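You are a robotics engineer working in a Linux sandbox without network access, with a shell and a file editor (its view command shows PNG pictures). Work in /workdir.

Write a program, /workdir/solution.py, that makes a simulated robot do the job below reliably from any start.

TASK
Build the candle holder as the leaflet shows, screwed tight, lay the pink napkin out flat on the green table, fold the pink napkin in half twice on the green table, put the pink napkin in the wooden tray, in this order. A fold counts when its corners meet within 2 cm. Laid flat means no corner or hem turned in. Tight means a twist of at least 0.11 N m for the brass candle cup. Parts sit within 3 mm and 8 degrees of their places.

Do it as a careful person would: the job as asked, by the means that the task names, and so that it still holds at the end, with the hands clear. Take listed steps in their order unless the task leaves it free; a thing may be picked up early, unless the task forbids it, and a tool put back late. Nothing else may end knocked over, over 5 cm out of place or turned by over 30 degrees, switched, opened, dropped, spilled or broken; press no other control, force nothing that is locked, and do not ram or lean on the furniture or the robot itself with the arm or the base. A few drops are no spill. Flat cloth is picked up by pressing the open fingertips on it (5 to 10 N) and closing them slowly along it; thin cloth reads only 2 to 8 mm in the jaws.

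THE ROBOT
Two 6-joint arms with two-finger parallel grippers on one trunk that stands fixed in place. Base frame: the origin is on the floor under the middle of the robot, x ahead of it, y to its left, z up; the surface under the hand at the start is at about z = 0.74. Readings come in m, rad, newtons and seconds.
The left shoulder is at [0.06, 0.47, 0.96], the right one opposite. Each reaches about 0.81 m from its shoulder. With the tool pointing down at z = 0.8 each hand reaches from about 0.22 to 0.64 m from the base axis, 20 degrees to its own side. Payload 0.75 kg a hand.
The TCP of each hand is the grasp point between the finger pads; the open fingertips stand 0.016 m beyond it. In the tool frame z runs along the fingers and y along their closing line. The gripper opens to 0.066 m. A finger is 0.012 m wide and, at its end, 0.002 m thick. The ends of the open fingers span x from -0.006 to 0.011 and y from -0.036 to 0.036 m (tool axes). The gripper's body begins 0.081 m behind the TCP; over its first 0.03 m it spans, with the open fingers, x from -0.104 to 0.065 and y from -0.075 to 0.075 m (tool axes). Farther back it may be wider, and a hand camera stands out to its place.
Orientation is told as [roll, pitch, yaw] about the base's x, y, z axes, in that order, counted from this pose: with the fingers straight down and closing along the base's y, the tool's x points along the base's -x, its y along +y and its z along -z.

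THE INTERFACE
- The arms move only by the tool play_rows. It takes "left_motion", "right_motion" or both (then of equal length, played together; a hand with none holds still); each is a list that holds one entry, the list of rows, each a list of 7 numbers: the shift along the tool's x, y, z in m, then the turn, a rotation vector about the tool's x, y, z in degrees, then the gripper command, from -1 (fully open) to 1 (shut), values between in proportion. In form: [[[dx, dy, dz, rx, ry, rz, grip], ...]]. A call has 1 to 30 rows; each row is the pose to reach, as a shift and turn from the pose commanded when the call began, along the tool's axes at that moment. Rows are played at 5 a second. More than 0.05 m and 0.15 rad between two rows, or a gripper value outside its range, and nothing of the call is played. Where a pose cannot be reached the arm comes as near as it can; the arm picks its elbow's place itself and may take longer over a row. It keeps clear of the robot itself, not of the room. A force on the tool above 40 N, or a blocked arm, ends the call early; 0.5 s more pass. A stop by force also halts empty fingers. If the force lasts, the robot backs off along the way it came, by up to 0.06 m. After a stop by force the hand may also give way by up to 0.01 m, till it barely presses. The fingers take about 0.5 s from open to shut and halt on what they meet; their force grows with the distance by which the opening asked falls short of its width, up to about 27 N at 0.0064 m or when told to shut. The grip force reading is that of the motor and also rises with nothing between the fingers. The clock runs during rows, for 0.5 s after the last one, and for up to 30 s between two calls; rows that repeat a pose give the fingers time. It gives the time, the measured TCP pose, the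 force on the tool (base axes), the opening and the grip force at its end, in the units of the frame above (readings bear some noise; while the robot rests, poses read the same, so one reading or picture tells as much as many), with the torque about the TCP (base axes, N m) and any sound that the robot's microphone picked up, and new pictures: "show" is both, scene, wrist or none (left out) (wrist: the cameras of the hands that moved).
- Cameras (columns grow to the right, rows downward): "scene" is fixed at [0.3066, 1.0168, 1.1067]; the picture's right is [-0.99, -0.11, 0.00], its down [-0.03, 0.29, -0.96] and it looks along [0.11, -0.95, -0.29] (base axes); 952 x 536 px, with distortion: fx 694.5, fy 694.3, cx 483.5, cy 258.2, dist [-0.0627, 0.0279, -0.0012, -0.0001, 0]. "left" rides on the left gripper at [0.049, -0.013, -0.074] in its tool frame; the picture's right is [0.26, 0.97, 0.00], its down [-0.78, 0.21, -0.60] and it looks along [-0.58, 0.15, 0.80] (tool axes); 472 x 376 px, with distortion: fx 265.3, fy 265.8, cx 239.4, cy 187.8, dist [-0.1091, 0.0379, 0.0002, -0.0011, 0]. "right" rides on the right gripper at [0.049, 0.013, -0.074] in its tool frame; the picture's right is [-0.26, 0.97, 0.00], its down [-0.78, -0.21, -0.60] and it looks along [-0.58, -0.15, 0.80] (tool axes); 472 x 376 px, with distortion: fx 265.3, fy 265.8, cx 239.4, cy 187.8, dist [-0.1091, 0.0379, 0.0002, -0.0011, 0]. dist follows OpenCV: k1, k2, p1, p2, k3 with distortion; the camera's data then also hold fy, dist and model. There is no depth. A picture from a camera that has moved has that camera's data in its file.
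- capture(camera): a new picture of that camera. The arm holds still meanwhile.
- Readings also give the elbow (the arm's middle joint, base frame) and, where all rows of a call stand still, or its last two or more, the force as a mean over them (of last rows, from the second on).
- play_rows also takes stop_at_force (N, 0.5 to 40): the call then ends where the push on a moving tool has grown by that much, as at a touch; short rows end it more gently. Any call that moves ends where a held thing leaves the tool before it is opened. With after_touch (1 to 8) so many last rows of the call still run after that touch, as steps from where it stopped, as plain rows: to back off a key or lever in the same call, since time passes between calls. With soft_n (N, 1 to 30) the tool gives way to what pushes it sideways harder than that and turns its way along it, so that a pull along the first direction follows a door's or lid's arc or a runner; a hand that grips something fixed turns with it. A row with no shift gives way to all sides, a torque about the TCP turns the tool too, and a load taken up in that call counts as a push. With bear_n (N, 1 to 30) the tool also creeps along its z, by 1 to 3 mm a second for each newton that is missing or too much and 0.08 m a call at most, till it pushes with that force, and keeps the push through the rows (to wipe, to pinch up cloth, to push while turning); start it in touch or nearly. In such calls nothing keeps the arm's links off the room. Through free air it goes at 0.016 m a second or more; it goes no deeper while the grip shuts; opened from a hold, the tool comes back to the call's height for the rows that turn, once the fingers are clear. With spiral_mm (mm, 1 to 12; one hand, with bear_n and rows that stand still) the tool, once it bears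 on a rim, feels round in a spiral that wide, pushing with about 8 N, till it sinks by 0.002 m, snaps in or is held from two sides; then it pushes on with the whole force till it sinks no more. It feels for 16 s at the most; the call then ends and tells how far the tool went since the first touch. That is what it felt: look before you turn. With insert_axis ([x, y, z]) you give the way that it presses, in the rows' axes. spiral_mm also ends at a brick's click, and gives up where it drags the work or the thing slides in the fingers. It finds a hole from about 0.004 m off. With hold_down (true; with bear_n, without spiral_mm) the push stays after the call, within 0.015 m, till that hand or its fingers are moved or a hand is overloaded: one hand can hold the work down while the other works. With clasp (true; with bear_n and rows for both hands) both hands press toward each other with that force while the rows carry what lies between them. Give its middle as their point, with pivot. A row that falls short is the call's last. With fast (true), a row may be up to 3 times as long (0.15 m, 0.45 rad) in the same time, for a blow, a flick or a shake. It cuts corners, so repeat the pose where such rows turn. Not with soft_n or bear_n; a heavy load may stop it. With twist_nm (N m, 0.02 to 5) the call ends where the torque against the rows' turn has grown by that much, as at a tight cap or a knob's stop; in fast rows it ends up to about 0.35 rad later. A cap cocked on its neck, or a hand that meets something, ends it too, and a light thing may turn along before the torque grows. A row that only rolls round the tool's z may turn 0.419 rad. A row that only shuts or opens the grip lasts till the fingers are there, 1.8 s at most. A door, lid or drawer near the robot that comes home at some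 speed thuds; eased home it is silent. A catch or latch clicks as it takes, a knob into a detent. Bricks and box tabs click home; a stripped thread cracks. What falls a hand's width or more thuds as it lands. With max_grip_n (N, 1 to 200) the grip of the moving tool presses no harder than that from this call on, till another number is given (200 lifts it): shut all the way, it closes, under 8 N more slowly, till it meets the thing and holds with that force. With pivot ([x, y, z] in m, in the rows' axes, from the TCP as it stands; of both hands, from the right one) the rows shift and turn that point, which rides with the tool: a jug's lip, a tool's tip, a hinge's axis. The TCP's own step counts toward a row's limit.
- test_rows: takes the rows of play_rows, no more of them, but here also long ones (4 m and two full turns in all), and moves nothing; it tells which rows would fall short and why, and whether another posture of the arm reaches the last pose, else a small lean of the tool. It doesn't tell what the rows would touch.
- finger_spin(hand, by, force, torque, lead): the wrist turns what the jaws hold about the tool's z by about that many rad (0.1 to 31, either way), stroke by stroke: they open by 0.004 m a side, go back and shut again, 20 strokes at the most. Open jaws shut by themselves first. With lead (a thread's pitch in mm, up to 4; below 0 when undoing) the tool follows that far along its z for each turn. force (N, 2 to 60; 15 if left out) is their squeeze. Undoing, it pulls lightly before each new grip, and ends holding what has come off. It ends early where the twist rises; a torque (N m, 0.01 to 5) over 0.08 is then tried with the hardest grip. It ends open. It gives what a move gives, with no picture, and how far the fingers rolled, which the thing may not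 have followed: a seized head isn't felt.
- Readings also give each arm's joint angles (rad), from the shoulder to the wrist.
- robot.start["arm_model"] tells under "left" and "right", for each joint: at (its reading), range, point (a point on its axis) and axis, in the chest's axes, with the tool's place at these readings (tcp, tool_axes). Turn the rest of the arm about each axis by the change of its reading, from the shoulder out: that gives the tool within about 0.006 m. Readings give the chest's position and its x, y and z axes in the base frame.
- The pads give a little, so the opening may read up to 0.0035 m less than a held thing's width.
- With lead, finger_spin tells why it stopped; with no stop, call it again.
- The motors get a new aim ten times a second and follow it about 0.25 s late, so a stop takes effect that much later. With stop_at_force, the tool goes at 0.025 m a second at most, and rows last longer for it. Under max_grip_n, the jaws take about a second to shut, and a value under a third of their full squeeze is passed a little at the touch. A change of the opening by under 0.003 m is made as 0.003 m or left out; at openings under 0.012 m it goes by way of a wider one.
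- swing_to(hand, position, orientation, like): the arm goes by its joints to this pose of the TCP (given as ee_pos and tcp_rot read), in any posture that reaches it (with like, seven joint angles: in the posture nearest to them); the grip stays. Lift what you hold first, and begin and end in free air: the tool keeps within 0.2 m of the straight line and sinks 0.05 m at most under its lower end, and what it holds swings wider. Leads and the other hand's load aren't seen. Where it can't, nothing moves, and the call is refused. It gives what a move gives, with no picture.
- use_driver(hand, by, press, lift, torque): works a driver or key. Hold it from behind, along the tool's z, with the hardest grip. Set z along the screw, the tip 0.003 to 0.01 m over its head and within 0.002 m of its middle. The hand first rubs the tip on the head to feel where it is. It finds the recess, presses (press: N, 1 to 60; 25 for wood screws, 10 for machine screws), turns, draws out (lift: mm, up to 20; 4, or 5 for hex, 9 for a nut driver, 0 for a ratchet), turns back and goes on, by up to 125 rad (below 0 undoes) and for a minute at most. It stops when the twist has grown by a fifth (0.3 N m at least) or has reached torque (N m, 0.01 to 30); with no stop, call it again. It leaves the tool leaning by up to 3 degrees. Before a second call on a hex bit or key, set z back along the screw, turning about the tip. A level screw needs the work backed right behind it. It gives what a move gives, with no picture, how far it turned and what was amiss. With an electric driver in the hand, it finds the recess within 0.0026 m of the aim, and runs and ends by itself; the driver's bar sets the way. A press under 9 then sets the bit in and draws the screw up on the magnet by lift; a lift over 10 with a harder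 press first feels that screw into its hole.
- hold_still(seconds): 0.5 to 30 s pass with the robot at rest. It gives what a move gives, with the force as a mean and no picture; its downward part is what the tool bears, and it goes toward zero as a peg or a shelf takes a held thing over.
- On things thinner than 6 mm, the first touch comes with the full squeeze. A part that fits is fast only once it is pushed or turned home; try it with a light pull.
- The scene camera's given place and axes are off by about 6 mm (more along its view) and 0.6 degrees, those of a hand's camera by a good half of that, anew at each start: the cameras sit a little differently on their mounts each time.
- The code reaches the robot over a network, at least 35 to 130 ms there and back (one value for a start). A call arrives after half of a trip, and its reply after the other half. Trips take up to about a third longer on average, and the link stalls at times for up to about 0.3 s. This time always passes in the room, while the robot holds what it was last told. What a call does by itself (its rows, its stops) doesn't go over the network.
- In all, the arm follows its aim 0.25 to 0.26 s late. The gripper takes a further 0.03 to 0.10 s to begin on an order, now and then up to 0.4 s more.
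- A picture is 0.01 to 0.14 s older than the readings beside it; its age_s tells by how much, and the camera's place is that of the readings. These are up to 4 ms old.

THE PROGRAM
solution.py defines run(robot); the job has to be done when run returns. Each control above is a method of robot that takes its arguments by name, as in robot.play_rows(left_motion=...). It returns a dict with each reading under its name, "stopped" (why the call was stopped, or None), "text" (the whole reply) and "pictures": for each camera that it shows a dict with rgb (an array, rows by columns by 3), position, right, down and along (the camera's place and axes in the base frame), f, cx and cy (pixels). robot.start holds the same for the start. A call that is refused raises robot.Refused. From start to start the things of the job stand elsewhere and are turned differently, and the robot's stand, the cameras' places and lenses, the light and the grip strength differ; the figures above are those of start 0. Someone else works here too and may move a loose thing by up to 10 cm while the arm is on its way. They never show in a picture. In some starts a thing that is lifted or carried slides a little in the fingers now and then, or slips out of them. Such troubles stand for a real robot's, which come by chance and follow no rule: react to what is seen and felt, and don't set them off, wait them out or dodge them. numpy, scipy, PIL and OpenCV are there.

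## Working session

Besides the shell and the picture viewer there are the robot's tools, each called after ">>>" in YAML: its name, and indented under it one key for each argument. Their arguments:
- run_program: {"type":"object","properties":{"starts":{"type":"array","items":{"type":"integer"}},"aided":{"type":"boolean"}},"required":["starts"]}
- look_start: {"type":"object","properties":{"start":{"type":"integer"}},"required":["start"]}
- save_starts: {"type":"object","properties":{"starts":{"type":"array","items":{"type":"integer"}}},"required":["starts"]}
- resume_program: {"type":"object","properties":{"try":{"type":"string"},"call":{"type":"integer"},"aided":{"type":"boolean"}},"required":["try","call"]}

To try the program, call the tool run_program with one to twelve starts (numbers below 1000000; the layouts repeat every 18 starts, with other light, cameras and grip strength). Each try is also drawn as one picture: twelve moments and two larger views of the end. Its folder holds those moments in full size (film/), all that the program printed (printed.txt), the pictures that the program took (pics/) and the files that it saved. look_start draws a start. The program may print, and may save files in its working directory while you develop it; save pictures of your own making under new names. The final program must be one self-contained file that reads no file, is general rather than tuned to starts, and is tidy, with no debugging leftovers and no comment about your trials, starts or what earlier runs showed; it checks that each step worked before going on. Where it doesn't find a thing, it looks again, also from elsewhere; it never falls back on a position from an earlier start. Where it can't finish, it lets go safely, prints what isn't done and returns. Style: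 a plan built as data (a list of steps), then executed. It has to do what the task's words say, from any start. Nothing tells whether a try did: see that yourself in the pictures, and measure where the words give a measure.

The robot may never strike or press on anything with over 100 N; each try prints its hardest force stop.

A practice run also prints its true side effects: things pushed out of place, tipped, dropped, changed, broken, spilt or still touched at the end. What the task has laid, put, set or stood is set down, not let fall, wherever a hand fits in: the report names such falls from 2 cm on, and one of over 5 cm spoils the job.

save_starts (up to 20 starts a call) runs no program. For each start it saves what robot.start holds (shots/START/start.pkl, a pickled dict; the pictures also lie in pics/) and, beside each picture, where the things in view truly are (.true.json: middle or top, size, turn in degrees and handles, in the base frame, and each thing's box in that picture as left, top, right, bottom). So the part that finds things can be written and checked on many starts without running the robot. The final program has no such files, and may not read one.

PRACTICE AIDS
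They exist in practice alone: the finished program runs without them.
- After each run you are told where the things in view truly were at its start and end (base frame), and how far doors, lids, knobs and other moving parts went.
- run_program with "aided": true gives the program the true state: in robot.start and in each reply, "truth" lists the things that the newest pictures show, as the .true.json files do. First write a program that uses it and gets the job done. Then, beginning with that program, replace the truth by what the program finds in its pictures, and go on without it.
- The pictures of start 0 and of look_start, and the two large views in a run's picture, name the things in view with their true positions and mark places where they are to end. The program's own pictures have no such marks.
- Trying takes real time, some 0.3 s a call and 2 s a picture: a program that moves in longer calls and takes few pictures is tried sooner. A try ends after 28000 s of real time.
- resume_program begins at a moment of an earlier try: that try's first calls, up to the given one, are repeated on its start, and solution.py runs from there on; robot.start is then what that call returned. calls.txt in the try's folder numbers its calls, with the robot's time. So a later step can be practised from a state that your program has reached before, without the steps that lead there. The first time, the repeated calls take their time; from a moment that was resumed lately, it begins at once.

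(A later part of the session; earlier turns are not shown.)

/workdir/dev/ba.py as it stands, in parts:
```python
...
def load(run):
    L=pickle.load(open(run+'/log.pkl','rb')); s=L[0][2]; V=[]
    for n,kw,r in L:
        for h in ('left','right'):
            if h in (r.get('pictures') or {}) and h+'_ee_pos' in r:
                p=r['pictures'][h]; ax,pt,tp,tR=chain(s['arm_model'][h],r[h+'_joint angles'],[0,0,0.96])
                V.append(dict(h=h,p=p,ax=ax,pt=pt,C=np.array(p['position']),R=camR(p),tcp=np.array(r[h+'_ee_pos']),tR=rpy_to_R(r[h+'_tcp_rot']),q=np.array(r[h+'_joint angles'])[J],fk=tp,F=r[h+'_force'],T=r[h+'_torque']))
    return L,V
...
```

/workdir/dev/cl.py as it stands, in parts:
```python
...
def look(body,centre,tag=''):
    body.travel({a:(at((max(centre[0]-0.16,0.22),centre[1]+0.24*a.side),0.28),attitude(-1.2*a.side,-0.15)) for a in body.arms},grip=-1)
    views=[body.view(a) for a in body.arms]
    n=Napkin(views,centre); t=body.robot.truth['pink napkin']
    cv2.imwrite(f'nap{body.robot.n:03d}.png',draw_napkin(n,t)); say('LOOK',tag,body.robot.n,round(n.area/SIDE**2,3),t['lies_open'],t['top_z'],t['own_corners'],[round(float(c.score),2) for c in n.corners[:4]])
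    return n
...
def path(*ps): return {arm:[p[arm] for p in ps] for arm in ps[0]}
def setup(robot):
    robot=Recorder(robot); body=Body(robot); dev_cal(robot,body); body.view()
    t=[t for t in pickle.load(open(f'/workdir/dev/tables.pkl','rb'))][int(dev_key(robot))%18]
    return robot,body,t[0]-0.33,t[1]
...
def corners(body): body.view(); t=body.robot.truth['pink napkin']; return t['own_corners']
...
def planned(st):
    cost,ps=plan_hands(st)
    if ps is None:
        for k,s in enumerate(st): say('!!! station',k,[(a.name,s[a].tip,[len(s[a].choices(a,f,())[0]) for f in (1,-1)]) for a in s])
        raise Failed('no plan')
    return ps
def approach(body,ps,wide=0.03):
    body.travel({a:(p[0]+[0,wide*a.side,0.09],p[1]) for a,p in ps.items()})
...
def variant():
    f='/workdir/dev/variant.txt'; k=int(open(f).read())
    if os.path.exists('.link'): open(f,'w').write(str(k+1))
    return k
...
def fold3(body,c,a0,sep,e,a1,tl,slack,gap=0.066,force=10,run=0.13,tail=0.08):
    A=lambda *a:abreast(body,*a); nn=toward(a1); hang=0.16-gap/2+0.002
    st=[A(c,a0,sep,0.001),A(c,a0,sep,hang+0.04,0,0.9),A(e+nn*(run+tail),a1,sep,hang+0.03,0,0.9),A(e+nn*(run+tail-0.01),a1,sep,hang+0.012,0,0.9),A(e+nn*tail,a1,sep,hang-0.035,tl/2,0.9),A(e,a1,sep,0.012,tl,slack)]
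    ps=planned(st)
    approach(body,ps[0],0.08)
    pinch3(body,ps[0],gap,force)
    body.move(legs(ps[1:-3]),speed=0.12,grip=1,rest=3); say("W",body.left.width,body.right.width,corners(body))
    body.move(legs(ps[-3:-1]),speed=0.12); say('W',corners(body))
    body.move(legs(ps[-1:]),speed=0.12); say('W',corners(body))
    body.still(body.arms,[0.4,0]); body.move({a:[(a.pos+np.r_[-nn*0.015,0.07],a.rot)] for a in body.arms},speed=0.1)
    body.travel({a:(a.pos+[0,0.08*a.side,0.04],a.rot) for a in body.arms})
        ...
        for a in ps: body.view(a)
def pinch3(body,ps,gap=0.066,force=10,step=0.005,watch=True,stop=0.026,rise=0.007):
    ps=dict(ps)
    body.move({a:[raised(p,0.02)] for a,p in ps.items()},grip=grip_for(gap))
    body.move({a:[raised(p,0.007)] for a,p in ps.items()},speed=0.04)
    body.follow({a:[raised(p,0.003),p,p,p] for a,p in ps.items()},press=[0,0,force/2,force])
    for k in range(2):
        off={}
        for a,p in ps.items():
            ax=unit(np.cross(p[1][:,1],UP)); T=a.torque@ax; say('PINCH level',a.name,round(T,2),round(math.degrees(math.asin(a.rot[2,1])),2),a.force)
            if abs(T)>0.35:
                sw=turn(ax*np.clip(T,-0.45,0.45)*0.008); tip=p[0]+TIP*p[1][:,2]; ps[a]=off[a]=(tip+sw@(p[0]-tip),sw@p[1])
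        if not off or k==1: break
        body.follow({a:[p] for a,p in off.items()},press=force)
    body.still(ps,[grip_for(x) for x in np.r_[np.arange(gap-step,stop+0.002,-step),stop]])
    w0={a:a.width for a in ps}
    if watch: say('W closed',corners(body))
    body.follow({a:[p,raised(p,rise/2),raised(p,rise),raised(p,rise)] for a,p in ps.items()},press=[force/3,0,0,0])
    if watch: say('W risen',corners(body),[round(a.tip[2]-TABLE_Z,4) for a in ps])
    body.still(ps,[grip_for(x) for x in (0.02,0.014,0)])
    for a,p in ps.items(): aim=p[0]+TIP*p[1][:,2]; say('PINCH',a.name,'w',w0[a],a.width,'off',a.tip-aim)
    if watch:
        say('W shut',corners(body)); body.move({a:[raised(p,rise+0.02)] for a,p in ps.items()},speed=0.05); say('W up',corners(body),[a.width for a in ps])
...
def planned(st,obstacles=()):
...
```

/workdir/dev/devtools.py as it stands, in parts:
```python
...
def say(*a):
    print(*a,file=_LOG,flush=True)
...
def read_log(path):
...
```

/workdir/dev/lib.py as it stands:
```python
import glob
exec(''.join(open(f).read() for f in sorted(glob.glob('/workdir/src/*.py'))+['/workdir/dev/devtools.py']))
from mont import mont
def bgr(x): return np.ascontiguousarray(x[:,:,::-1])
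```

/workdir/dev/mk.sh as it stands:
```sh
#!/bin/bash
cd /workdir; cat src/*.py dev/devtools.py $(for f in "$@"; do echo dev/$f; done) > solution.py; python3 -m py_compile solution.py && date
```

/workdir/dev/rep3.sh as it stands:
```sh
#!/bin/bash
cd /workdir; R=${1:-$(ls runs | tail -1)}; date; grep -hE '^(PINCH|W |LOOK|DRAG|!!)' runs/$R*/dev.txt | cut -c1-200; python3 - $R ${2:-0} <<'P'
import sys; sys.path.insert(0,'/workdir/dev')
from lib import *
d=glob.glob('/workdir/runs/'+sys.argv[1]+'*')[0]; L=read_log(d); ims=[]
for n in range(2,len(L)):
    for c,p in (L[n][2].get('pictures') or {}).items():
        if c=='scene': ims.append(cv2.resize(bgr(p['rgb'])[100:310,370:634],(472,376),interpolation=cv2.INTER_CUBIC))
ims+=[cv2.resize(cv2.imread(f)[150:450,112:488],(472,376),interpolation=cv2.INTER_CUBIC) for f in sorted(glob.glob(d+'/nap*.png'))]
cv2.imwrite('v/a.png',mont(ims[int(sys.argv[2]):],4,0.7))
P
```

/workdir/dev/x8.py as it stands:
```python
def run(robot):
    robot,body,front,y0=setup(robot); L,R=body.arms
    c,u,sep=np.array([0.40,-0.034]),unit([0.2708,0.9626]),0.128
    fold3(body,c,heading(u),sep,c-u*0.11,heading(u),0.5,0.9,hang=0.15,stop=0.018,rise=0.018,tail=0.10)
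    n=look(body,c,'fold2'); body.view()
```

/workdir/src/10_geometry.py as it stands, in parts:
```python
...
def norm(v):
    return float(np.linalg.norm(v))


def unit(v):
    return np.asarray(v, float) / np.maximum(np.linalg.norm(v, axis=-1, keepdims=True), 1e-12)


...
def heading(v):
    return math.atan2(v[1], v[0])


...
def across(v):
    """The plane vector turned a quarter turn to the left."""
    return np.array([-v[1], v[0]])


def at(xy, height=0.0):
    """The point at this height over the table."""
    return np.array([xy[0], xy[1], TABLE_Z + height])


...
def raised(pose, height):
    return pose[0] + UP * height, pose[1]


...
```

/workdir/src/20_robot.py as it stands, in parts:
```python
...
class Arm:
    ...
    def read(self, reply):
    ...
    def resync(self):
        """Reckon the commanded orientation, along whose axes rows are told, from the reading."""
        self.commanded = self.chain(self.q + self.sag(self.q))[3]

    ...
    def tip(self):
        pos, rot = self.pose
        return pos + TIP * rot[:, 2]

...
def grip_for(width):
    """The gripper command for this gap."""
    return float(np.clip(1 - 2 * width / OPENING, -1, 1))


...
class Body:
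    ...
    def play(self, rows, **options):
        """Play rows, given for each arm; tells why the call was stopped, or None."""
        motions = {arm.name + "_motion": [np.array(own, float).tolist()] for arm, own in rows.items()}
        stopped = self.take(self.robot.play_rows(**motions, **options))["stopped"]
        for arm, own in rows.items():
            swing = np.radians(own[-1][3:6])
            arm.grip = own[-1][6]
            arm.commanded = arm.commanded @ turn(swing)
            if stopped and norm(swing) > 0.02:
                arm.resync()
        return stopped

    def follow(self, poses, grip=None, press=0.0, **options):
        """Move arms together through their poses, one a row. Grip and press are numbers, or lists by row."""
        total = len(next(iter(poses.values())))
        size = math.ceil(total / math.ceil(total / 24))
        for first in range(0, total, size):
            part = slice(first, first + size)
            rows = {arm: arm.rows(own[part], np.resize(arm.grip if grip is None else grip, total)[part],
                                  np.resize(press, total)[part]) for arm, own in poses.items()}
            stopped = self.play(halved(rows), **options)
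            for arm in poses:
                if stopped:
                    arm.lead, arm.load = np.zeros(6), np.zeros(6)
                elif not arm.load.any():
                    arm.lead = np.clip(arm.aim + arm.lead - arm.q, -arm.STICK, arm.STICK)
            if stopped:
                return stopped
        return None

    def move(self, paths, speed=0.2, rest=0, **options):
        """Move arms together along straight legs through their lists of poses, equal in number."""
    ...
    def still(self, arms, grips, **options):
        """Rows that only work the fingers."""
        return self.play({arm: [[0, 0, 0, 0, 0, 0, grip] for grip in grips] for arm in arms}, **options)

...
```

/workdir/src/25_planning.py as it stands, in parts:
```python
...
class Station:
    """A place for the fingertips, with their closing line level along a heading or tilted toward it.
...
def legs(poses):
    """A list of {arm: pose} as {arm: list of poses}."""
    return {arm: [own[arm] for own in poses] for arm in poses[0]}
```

```bash
cd /workdir; dev/rep3.sh 028 1
```

```text
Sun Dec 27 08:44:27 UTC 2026
W tilt [0.25, -0.5]
PINCH level left 0.02 -0.08 [-3.6  6.3 17.6]
PINCH level right -0.07 0.02 [-4.  -5.2 19.1]
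W closed [[0.508, 0.077, 0.744], [0.449, -0.183, 0.743], [0.445, -0.19, 0.741], [0.51, 0.089, 0.741]]
W risen [[0.509, 0.075, 0.744], [0.45, -0.184, 0.743], [0.446, -0.191, 0.741], [0.51, 0.089, 0.741]] [np.float64(0.009), np.float64(0.0104)]
PINCH left w 0.0167 0.0027 off [ 0.0004 -0.0009  0.012 ]
PINCH right w 0.0167 0.003 off [-0.0001  0.      0.01  ]
W shut [[0.504, 0.067, 0.745], [0.452, -0.18, 0.743], [0.446, -0.19, 0.741], [0.501, 0.088, 0.741]]
W up [[0.506, 0.059, 0.744], [0.452, -0.174, 0.743], [0.445, -0.186, 0.741], [0.504, 0.08, 0.741]] [0.0027, 0.003]
W 0.0027 0.003 [[0.523, 0.077, 0.797], [0.524, 0.05, 0.796], [0.515, 0.057, 0.77], [0.515, 0.071, 0.769]]
W [[0.484, 0.005, 0.744], [0.486, -0.014, 0.741], [0.486, 0.017, 0.741], [0.483, 0.029, 0.741]]
W [[0.469, -0.03, 0.748], [0.477, -0.043, 0.741], [0.47, -0.015, 0.741], [0.466, -0.007, 0.741]]
LOOK fold2 25 0.252 0.27 0.759 [[0.469, -0.03, 0.748], [0.476, -0.043, 0.741], [0.47, -0.015, 0.741], [0.465, -0.007, 0.741]] [0.79, 0.41, 0.38, 0.24]
```

View /workdir/v/a.png

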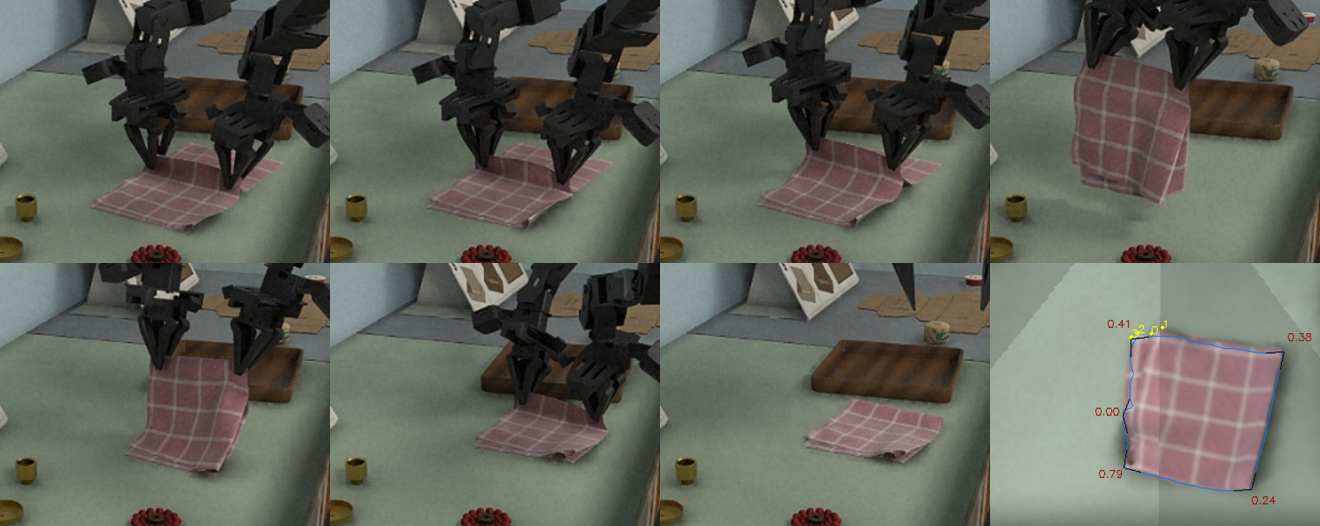

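```bash
cd /workdir; python3 - <<'P'
s=open('dev/cl.py').read()
s=s.replace("""    body.still(ps,[grip_for(x) for x in (0.02,0.014,0)])
""","""    body.still(ps,[1,1],max_grip_n=soft)
""").replace("stop=0.026,rise=0.007):","stop=0.026,rise=0.007,soft=200):").replace("""say('W',corners(body))
    body.move(legs(ps[-1:]),speed=0.12); say('W',corners(body))
    body.still(body.arms,[0.4,0])""","""say('W',corners(body),[a.width for a in body.arms])
    body.move(legs(ps[-1:]),speed=0.12); say('W',corners(body),[a.width for a in body.arms])
    body.still(body.arms,[0.4,0],max_grip_n=200)""")
open('dev/cl.py','w').write(s)
P
sed -i 's/hang=0.15,stop=0.018,rise=0.018/hang=0.14,stop=0.018,rise=0.010,soft=2/' dev/x8.py
dev/mk.sh cl.py x8.py; python3 dev/fake.py 008_start11 38,39 2>&1 | grep -E '!!!|W tilt|Error' | sed 's/np.float64//g'
```

```text
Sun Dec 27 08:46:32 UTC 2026
W tilt [0.25, -0.5]
```

>>> resume_program:
  try: "016_start11"
  call: 179
  aided: true

```text
start 11: the program ran to its end; ended at 319 s after 27 calls; force stops 0; side effects: none; picture: runs/029_start11/film.png
truly, at the start (base frame, m): birch foot middle [0.439, 0.361, 0.769], turned 174.0 degrees; teal leaf collar middle [0.303, 0.368, 0.746], turned 88.0 degrees; red berry ring middle [0.379, 0.206, 0.746], turned 72.0 degrees; brass drip dish middle [0.559, 0.246, 0.745], turned 171.0 degrees; short red candle middle [0.303, 0.463, 0.777], turned 33.0 degrees; brass candle cup middle [0.573, 0.148, 0.755], turned 120.0 degrees; pink napkin middle [0.395, 0.024, 0.756], its own corners [[0.436, 0.031, 0.741], [0.473, -0.026, 0.748], [0.392, -0.087, 0.741], [0.309, 0.135, 0.741]], 31% lying open; green table top [0.555, 0.0, 0.74], turned -90.0 degrees; wooden tray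 top [0.422, -0.355, 0.745], turned -86.0 degrees; wooden tray middle [0.422, -0.355, 0.754], turned -86.0 degrees
truly, at the end (base frame, m): birch foot middle [0.439, 0.361, 0.769], turned 174.0 degrees; teal leaf collar middle [0.303, 0.368, 0.746], turned 88.0 degrees; red berry ring middle [0.379, 0.206, 0.746], turned 72.0 degrees; brass drip dish middle [0.559, 0.246, 0.745], turned 171.0 degrees; short red candle middle [0.303, 0.463, 0.777], turned 33.0 degrees; brass candle cup middle [0.573, 0.149, 0.755], turned 120.0 degrees; pink napkin middle [0.355, -0.063, 0.746], its own corners [[0.443, -0.007, 0.744], [0.474, -0.034, 0.741], [0.319, -0.04, 0.74], [0.318, 0.064, 0.741]], 32% lying open; green table top [0.555, 0.0, 0.74], turned -90.0 degrees; wooden tray top [0.422, -0.355, 0.745], turned -86.0 degrees; wooden tray middle [0.422, -0.355, 0.754], turned -86.0 degrees; twine roll middle [0.385, -0.6, 0.759], turned -90.0 degrees
```

```bash
cd /workdir; dev/rep3.sh 029 1; grep play_rows runs/029*/dev.txt | sed -n 3,12p | cut -c1-230
```

```text
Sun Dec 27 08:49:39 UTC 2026
W tilt [0.25, -0.5]
PINCH level left 0.0 -0.09 [-3.7  6.2 17.5]
PINCH level right -0.48 0.14 [-1.  -2.1 20.8]
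PINCH level left 0.07 -0.09 [-2.8  6.8 17.7]
PINCH level right 0.18 0.02 [-9.  -9.4 18.8]
W closed [[0.505, 0.083, 0.744], [0.454, -0.18, 0.742], [0.451, -0.186, 0.741], [0.508, 0.093, 0.741]]
W risen [[0.501, 0.082, 0.745], [0.467, -0.174, 0.743], [0.458, -0.186, 0.741], [0.502, 0.095, 0.741]] [np.float64(0.0258), np.float64(0.0273)]
PINCH left w 0.022 0.0027 off [ 0.005  -0.0102  0.0258]
PINCH right w 0.0213 0.0027 off [0.0086 0.0091 0.0278]
W shut [[0.491, 0.081, 0.747], [0.477, -0.164, 0.741], [0.459, -0.186, 0.741], [0.495, 0.098, 0.741]]
W up [[0.486, 0.079, 0.746], [0.477, -0.16, 0.741], [0.46, -0.184, 0.741], [0.49, 0.096, 0.741]] [0.0027, 0.0027]
W 0.0027 0.0027 [[0.5, 0.071, 0.776], [0.528, 0.043, 0.803], [0.352, 0.011, 0.741], [0.408, 0.091, 0.741]]
W [[0.473, 0.018, 0.741], [0.489, -0.016, 0.741], [0.336, -0.004, 0.741], [0.408, 0.091, 0.741]] [0.0027, 0.0027]
W [[0.443, -0.007, 0.744], [0.474, -0.034, 0.741], [0.319, -0.04, 0.741], [0.318, 0.062, 0.741]] [0.0027, 0.003]
LOOK fold2 26 0.303 0.32 0.782 [[0.443, -0.007, 0.744], [0.474, -0.034, 0.741], [0.319, -0.04, 0.74], [0.318, 0.064, 0.741]] [0.35, 0.23, 0.12, 0.03]
  [4] t=287.7 rt=11 play_rows  l:3 [0.3303, -0.0283, 0.7646] F[0.7, -1.2, 3.2] Tz-0.09 w0.0657 r:3 [0.469, -0.0548, 0.7621] F[-12.8, -12.7, 2.6] Tz-0.12 w0.0661 
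  [5] t=289.1 rt=17 play_rows  l:4 [0.3291, -0.0267, 0.7586] F[-3.7, 6.2, 17.5] Tz-0.05 w0.0657 r:4 [0.4699, -0.0545, 0.7573] F[-1.0, -2.1, 20.8] Tz-0.13 w0.0661 
  [6] t=289.9 rt=21 play_rows  r:1 [0.4704, -0.0536, 0.7572] F[-9.0, -9.4, 18.8] Tz-0.02 w0.0657 
  [7] t=295.2 rt=49 play_rows  l:10 [0.33, -0.0272, 0.7588] F[-1.9, 3.7, 1.2] Tz0.05 w0.022 r:10 [0.4713, -0.0492, 0.7577] F[8.7, 10.0, 1.7] Tz0.0 w0.0213 stopped in row 9 (left hand): the held thing left the tool; the commanded p
  [9] t=297.2 rt=59 play_rows  l:4 [0.3347, -0.0348, 0.7846] F[0.9, -3.4, -5.2] Tz0.13 w0.0163 r:4 [0.4745, -0.0466, 0.7818] F[7.2, 7.9, 0.2] Tz0.03 w0.0182 
  [11] t=299.2 rt=69 play_rows {'max_grip_n': 2} l:2 [0.334, -0.035, 0.785] F[0.0, 1.0, 0.3] Tz-0.03 w0.0027 r:2 [0.4753, -0.0458, 0.7833] F[14.8, 14.4, -4.2] Tz0.04 w0.0027 
  [13] t=300.4 rt=75 play_rows  l:2 [0.3324, -0.0307, 0.8001] F[6.3, -12.4, -5.2] Tz-0.09 w0.0027 r:2 [0.4691, -0.0513, 0.7954] F[13.7, 15.7, -3.8] Tz0.07 w0.0027 
  [15] t=304.2 rt=94 play_rows  l:15 [0.3595, 0.0944, 0.9288] F[6.0, -10.5, -1.2] Tz-0.02 w0.0027 r:15 [0.4947, 0.0471, 0.9389] F[-12.0, -12.5, -1.5] Tz0.1 w0.0027 
  [17] t=306.8 rt=108 play_rows  l:8 [0.3295, -0.0376, 0.8707] F[-6.7, 18.6, -0.5] Tz-0.09 w0.0027 r:8 [0.4647, -0.0638, 0.8393] F[8.0, 8.5, -3.6] Tz0.02 w0.0027 
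  [19] t=308.7 rt=119 play_rows  l:6 [0.3025, -0.1322, 0.7797] F[-8.4, 18.3, 2.1] Tz0.09 w0.0027 r:6 [0.4403, -0.1626, 0.7618] F[0.5, 1.1, 2.0] Tz-0.01 w0.003 
```

```bash
cd /workdir; grep -h "held thing" runs/0*/dev.txt | sed 's/.*stopped/stopped/' | cut -c1-170 | sort | uniq -c; python3 - <<'P'
import sys; sys.path.insert(0,'/workdir/dev')
from lib import *
L=read_log(glob.glob('/workdir/runs/029*')[0]); print(L[7][2]['stopped'])
s=open('src/20_robot.py').read()
s=s.replace("""            if stopped and norm(swing) > 0.02:
                arm.resync()
""","""            if stopped:
                arm.lead, arm.load = np.zeros(6), np.zeros(6)
                if norm(swing) > 0.02:
                    arm.resync()
""")
s=s.replace("""            for arm in poses:
                if stopped:
                    arm.lead, arm.load = np.zeros(6), np.zeros(6)
                elif not arm.load.any():
                    arm.lead = np.clip(arm.aim + arm.lead - arm.q, -arm.STICK, arm.STICK)
            if stopped:
                return stopped
""","""            if stopped:
                return stopped
            for arm in poses:
                if not arm.load.any():
                    arm.lead = np.clip(arm.aim + arm.lead - arm.q, -arm.STICK, arm.STICK)
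""")
open('src/20_robot.py','w').write(s)
s=open('dev/cl.py').read()
s=s.replace("""    body.still(ps,[grip_for(x) for x in np.r_[np.arange(gap-step,stop+0.002,-step),stop]])
""","""    if body.still(ps,[grip_for(x) for x in np.r_[np.arange(gap-step,stop+0.002,-step),stop]]):
        body.follow({a:[p,p] for a,p in ps.items()},grip=grip_for(stop),press=force/2)
""")
open('dev/cl.py','w').write(s)
P
dev/mk.sh cl.py x8.py; python3 dev/fake.py 008_start11 38,39 2>&1 | grep -E '!!!|W tilt|Error' | sed 's/np.float64//g'
```

```text
      1 stopped in row 1 (right hand): the held thing left the tool; the commanded pose is now the measured one
      1 stopped in row 10 (right hand): the held thing left the tool; the commanded pose is now the measured one
      1 stopped in row 11 (left hand): the held thing left the tool; the commanded pose is now the measured one
      1 stopped in row 2 (right hand): the held thing left the tool; the commanded pose is now the measured one
      1 stopped in row 3 (right hand): the held thing left the tool; the commanded pose is now the measured one
      1 stopped in row 4 (left hand): the held thing left the tool; the commanded pose is now the measured one
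      5 stopped in row 4 (right hand): the held thing left the tool; the commanded pose is now the measured one
      1 stopped in row 6 (right hand): the held thing left the tool; the commanded pose is now the measured one
      1 stopped in row 9 (left hand): the held thing left the tool; the commanded pose is now the measured one
stopped in row 9 (left hand): the held thing left the tool; the commanded pose is now the measured one
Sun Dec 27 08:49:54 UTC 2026
W tilt [0.25, -0.5]
```

>>> resume_program:
  try: "016_start11"
  call: 179
  aided: true

```text
start 11: the program ran to its end; ended at 318 s after 27 calls; force stops 0; side effects: none; picture: runs/030_start11/film.png
truly, at the start (base frame, m): birch foot middle [0.439, 0.361, 0.769], turned 174.0 degrees; teal leaf collar middle [0.303, 0.368, 0.746], turned 88.0 degrees; red berry ring middle [0.379, 0.206, 0.746], turned 72.0 degrees; brass drip dish middle [0.559, 0.246, 0.745], turned 171.0 degrees; short red candle middle [0.303, 0.463, 0.777], turned 33.0 degrees; brass candle cup middle [0.573, 0.148, 0.755], turned 120.0 degrees; pink napkin middle [0.395, 0.024, 0.756], its own corners [[0.436, 0.031, 0.741], [0.473, -0.026, 0.748], [0.392, -0.087, 0.741], [0.309, 0.135, 0.741]], 31% lying open; green table top [0.555, 0.0, 0.74], turned -90.0 degrees; wooden tray top [0.422, -0.355, 0.745], turned -86.0 degrees; wooden tray middle [0.422, -0.355, 0.754], turned -86.0 degrees
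truly, at the end (base frame, m): birch foot middle [0.439, 0.361, 0.769], turned 174.0 degrees; teal leaf collar middle [0.303, 0.368, 0.746], turned 88.0 degrees; red berry ring middle [0.379, 0.206, 0.746], turned 72.0 degrees; brass drip dish middle [0.559, 0.246, 0.745], turned 171.0 degrees; short red candle middle [0.303, 0.463, 0.777], turned 33.0 degrees; brass candle cup middle [0.573, 0.149, 0.755], turned 120.0 degrees; pink napkin middle [0.359, -0.062, 0.746], its own corners [[0.459, -0.015, 0.743], [0.477, -0.039, 0.741], [0.388, -0.001, 0.741], [0.333, 0.065, 0.741]], 34% lying open; green table top [0.555, 0.0, 0.74], turned -90.0 degrees; wooden tray top [0.422, -0.355, 0.745], turned -86.0 degrees; wooden tray middle [0.422, -0.355, 0.754], turned -86.0 degrees; twine roll middle [0.385, -0.6, 0.759], turned -90.0 degrees
```

```bash
cd /workdir; dev/rep3.sh 030 1; grep -c stopped runs/030*/dev.txt
```

```text
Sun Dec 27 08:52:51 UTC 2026
W tilt [0.25, -0.5]
PINCH level left 0.07 -0.09 [-2.6  3.8 17. ]
PINCH level right 0.46 -0.26 [-5.6 -7.5 18.2]
PINCH level left 0.37 -0.16 [-3.1  8.7 17.7]
PINCH level right 0.24 -0.15 [ 5.1  4.2 11. ]
W closed [[0.507, 0.076, 0.745], [0.449, -0.184, 0.743], [0.447, -0.19, 0.741], [0.511, 0.084, 0.741]]
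W risen [[0.508, 0.074, 0.745], [0.442, -0.186, 0.742], [0.441, -0.191, 0.741], [0.513, 0.082, 0.741]] [np.float64(0.0016), np.float64(0.0039)]
PINCH left w 0.0171 0.0027 off [-0.0006  0.0005  0.002 ]
PINCH right w 0.0175 0.0118 off [-0.0015 -0.0009  0.0058]
W shut [[0.503, 0.073, 0.745], [0.444, -0.185, 0.743], [0.441, -0.192, 0.741], [0.508, 0.081, 0.741]]
W up [[0.496, 0.074, 0.746], [0.448, -0.179, 0.743], [0.441, -0.191, 0.741], [0.501, 0.084, 0.741]] [0.0027, 0.0118]
W 0.0027 0.0118 [[0.497, 0.074, 0.771], [0.514, 0.044, 0.782], [0.401, 0.018, 0.741], [0.381, 0.106, 0.741]]
W [[0.478, 0.025, 0.741], [0.492, -0.001, 0.741], [0.408, 0.014, 0.741], [0.382, 0.108, 0.741]] [0.0027, 0.0118]
W [[0.459, -0.016, 0.743], [0.477, -0.039, 0.741], [0.388, -0.001, 0.74], [0.333, 0.064, 0.741]] [0.0027, 0.0118]
LOOK fold2 26 0.323 0.34 0.771 [[0.459, -0.015, 0.743], [0.477, -0.039, 0.741], [0.388, -0.001, 0.741], [0.333, 0.065, 0.741]] [0.82, 0.51, 0.22, 0.1]
0
```

```bash
cd /workdir; cat > dev/x11.py <<'E'
def run(robot):
    robot,body,front,y0=setup(robot); L,R=body.arms; v=variant()
    u=unit([0.2708,0.9626]); a=-across(u); c=np.array(corners(body))[:,:2]; say('W',c@u,c@a)
    if not os.path.exists('.link'): c=np.array([[0.469,-0.03],[0.476,-0.043],[0.47,-0.015],[0.465,-0.007]])
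    far=(c@a).min()-0.03; end=(c@u).max(); apex=(c[:2]@u).mean()-0.16
    S=lambda e,p:{L:Station(at(far*a+(e+0.012)*u,0),heading(a)),R:Station(at(far*a+(p-0.012)*u,0),heading(a))}
    ps=planned([S(end+0.012,apex-0.012),S(end-0.012,apex+0.002),S(end-0.024,apex+0.002),S(end-0.036,apex+0.002)])
    approach(body,ps[0]); body.move({h:[raised(p,0.02)] for h,p in ps[0].items()},grip=grip_for(0.035)); body.move({h:[raised(p,0.006)] for h,p in ps[0].items()},speed=0.04)
    body.follow({h:[raised(p,0.002),p,p] for h,p in ps[0].items()},press=[0,0.5,1])
    for k in (1,2,3):
        body.move(legs(ps[k:k+1]),speed=0.03,press=1); c=np.array(corners(body)); say('W',c[:,:2]@u,c[:,:2]@a,c[:,2],[(h.tip[:2]@u,round(h.tip[2],4),h.force[2]) for h in body.arms])
    body.move({h:[(p[0]+np.r_[u*0.01*h.side,0.03],p[1]),raised(p,0.08)] for h,p in ps[3].items()},speed=0.08)
    look(body,np.array([0.4,-0.034]),'end'); c=np.array(corners(body)); say('W',c[:,:2]@u,c[:,:2]@a,c[:,2])
E
dev/mk.sh cl.py x11.py; python3 dev/fake.py 008_start11 38,39 2>&1 | grep -E '!!!|W tilt|Error' | sed 's/np.float64//g'; tail -2 runs/028*/calls.txt
```

```text
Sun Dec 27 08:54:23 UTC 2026
204 327.9 s capture
205 328.6 s capture
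```

```bash
cd /workdir; cat dev/x11.py; wc -l src/*.py dev/cl.py
```

```text
def run(robot):
    robot,body,front,y0=setup(robot); L,R=body.arms; v=variant()
    u=unit([0.2708,0.9626]); a=-across(u); c=np.array(corners(body))[:,:2]; say('W',c@u,c@a)
    if not os.path.exists('.link'): c=np.array([[0.469,-0.03],[0.476,-0.043],[0.47,-0.015],[0.465,-0.007]])
    far=(c@a).min()-0.03; end=(c@u).max(); apex=(c[:2]@u).mean()-0.16
    S=lambda e,p:{L:Station(at(far*a+(e+0.012)*u,0),heading(a)),R:Station(at(far*a+(p-0.012)*u,0),heading(a))}
    ps=planned([S(end+0.012,apex-0.012),S(end-0.012,apex+0.002),S(end-0.024,apex+0.002),S(end-0.036,apex+0.002)])
    approach(body,ps[0]); body.move({h:[raised(p,0.02)] for h,p in ps[0].items()},grip=grip_for(0.035)); body.move({h:[raised(p,0.006)] for h,p in ps[0].items()},speed=0.04)
    body.follow({h:[raised(p,0.002),p,p] for h,p in ps[0].items()},press=[0,0.5,1])
    for k in (1,2,3):
        body.move(legs(ps[k:k+1]),speed=0.03,press=1); c=np.array(corners(body)); say('W',c[:,:2]@u,c[:,:2]@a,c[:,2],[(h.tip[:2]@u,round(h.tip[2],4),h.force[2]) for h in body.arms])
    body.move({h:[(p[0]+np.r_[u*0.01*h.side,0.03],p[1]),raised(p,0.08)] for h,p in ps[3].items()},speed=0.08)
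    look(body,np.array([0.4,-0.034]),'end'); c=np.array(corners(body)); say('W',c[:,:2]@u,c[:,:2]@a,c[:,2])
  118 src/10_geometry.py
  358 src/20_robot.py
   73 src/25_planning.py
  240 src/30_calibration.py
   96 src/40_seeing.py
   78 src/60_napkin_seeing.py
  227 dev/cl.py
 1190 total
```

>>> resume_program:
  try: "028_start11"
  call: 205
  aided: true

```text
start 11: the program ran to its end; ended at 346 s after 17 calls; force stops 0; side effects: none; picture: runs/031_start11/film.png
truly, at the start (base frame, m): birch foot middle [0.439, 0.361, 0.769], turned 174.0 degrees; teal leaf collar middle [0.303, 0.368, 0.746], turned 88.0 degrees; red berry ring middle [0.379, 0.206, 0.746], turned 72.0 degrees; brass drip dish middle [0.559, 0.246, 0.745], turned 171.0 degrees; short red candle middle [0.303, 0.463, 0.777], turned 33.0 degrees; brass candle cup middle [0.573, 0.148, 0.755], turned 120.0 degrees; pink napkin middle [0.395, 0.024, 0.756], its own corners [[0.436, 0.031, 0.741], [0.473, -0.026, 0.748], [0.392, -0.087, 0.741], [0.309, 0.135, 0.741]], 31% lying open; green table top [0.555, 0.0, 0.74], turned -90.0 degrees; wooden tray top [0.422, -0.355, 0.745], turned -86.0 degrees; wooden tray middle [0.422, -0.355, 0.754], turned -86.0 degrees
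truly, at the end (base frame, m): birch foot middle [0.439, 0.361, 0.769], turned 174.0 degrees; teal leaf collar middle [0.303, 0.368, 0.746], turned 88.0 degrees; red berry ring middle [0.379, 0.206, 0.746], turned 72.0 degrees; brass drip dish middle [0.559, 0.246, 0.745], turned 171.0 degrees; short red candle middle [0.303, 0.463, 0.777], turned 33.0 degrees; brass candle cup middle [0.573, 0.149, 0.755], turned 120.0 degrees; pink napkin middle [0.384, -0.086, 0.743], its own corners [[0.47, -0.031, 0.748], [0.476, -0.042, 0.741], [0.47, -0.015, 0.741], [0.462, -0.008, 0.741]], 27% lying open; green table top [0.555, 0.0, 0.74], turned -90.0 degrees; wooden tray top [0.422, -0.355, 0.745], turned -86.0 degrees; wooden tray middle [0.422, -0.355, 0.754], turned -86.0 degrees; twine roll middle [0.385, -0.6, 0.759], turned -90.0 degrees
```

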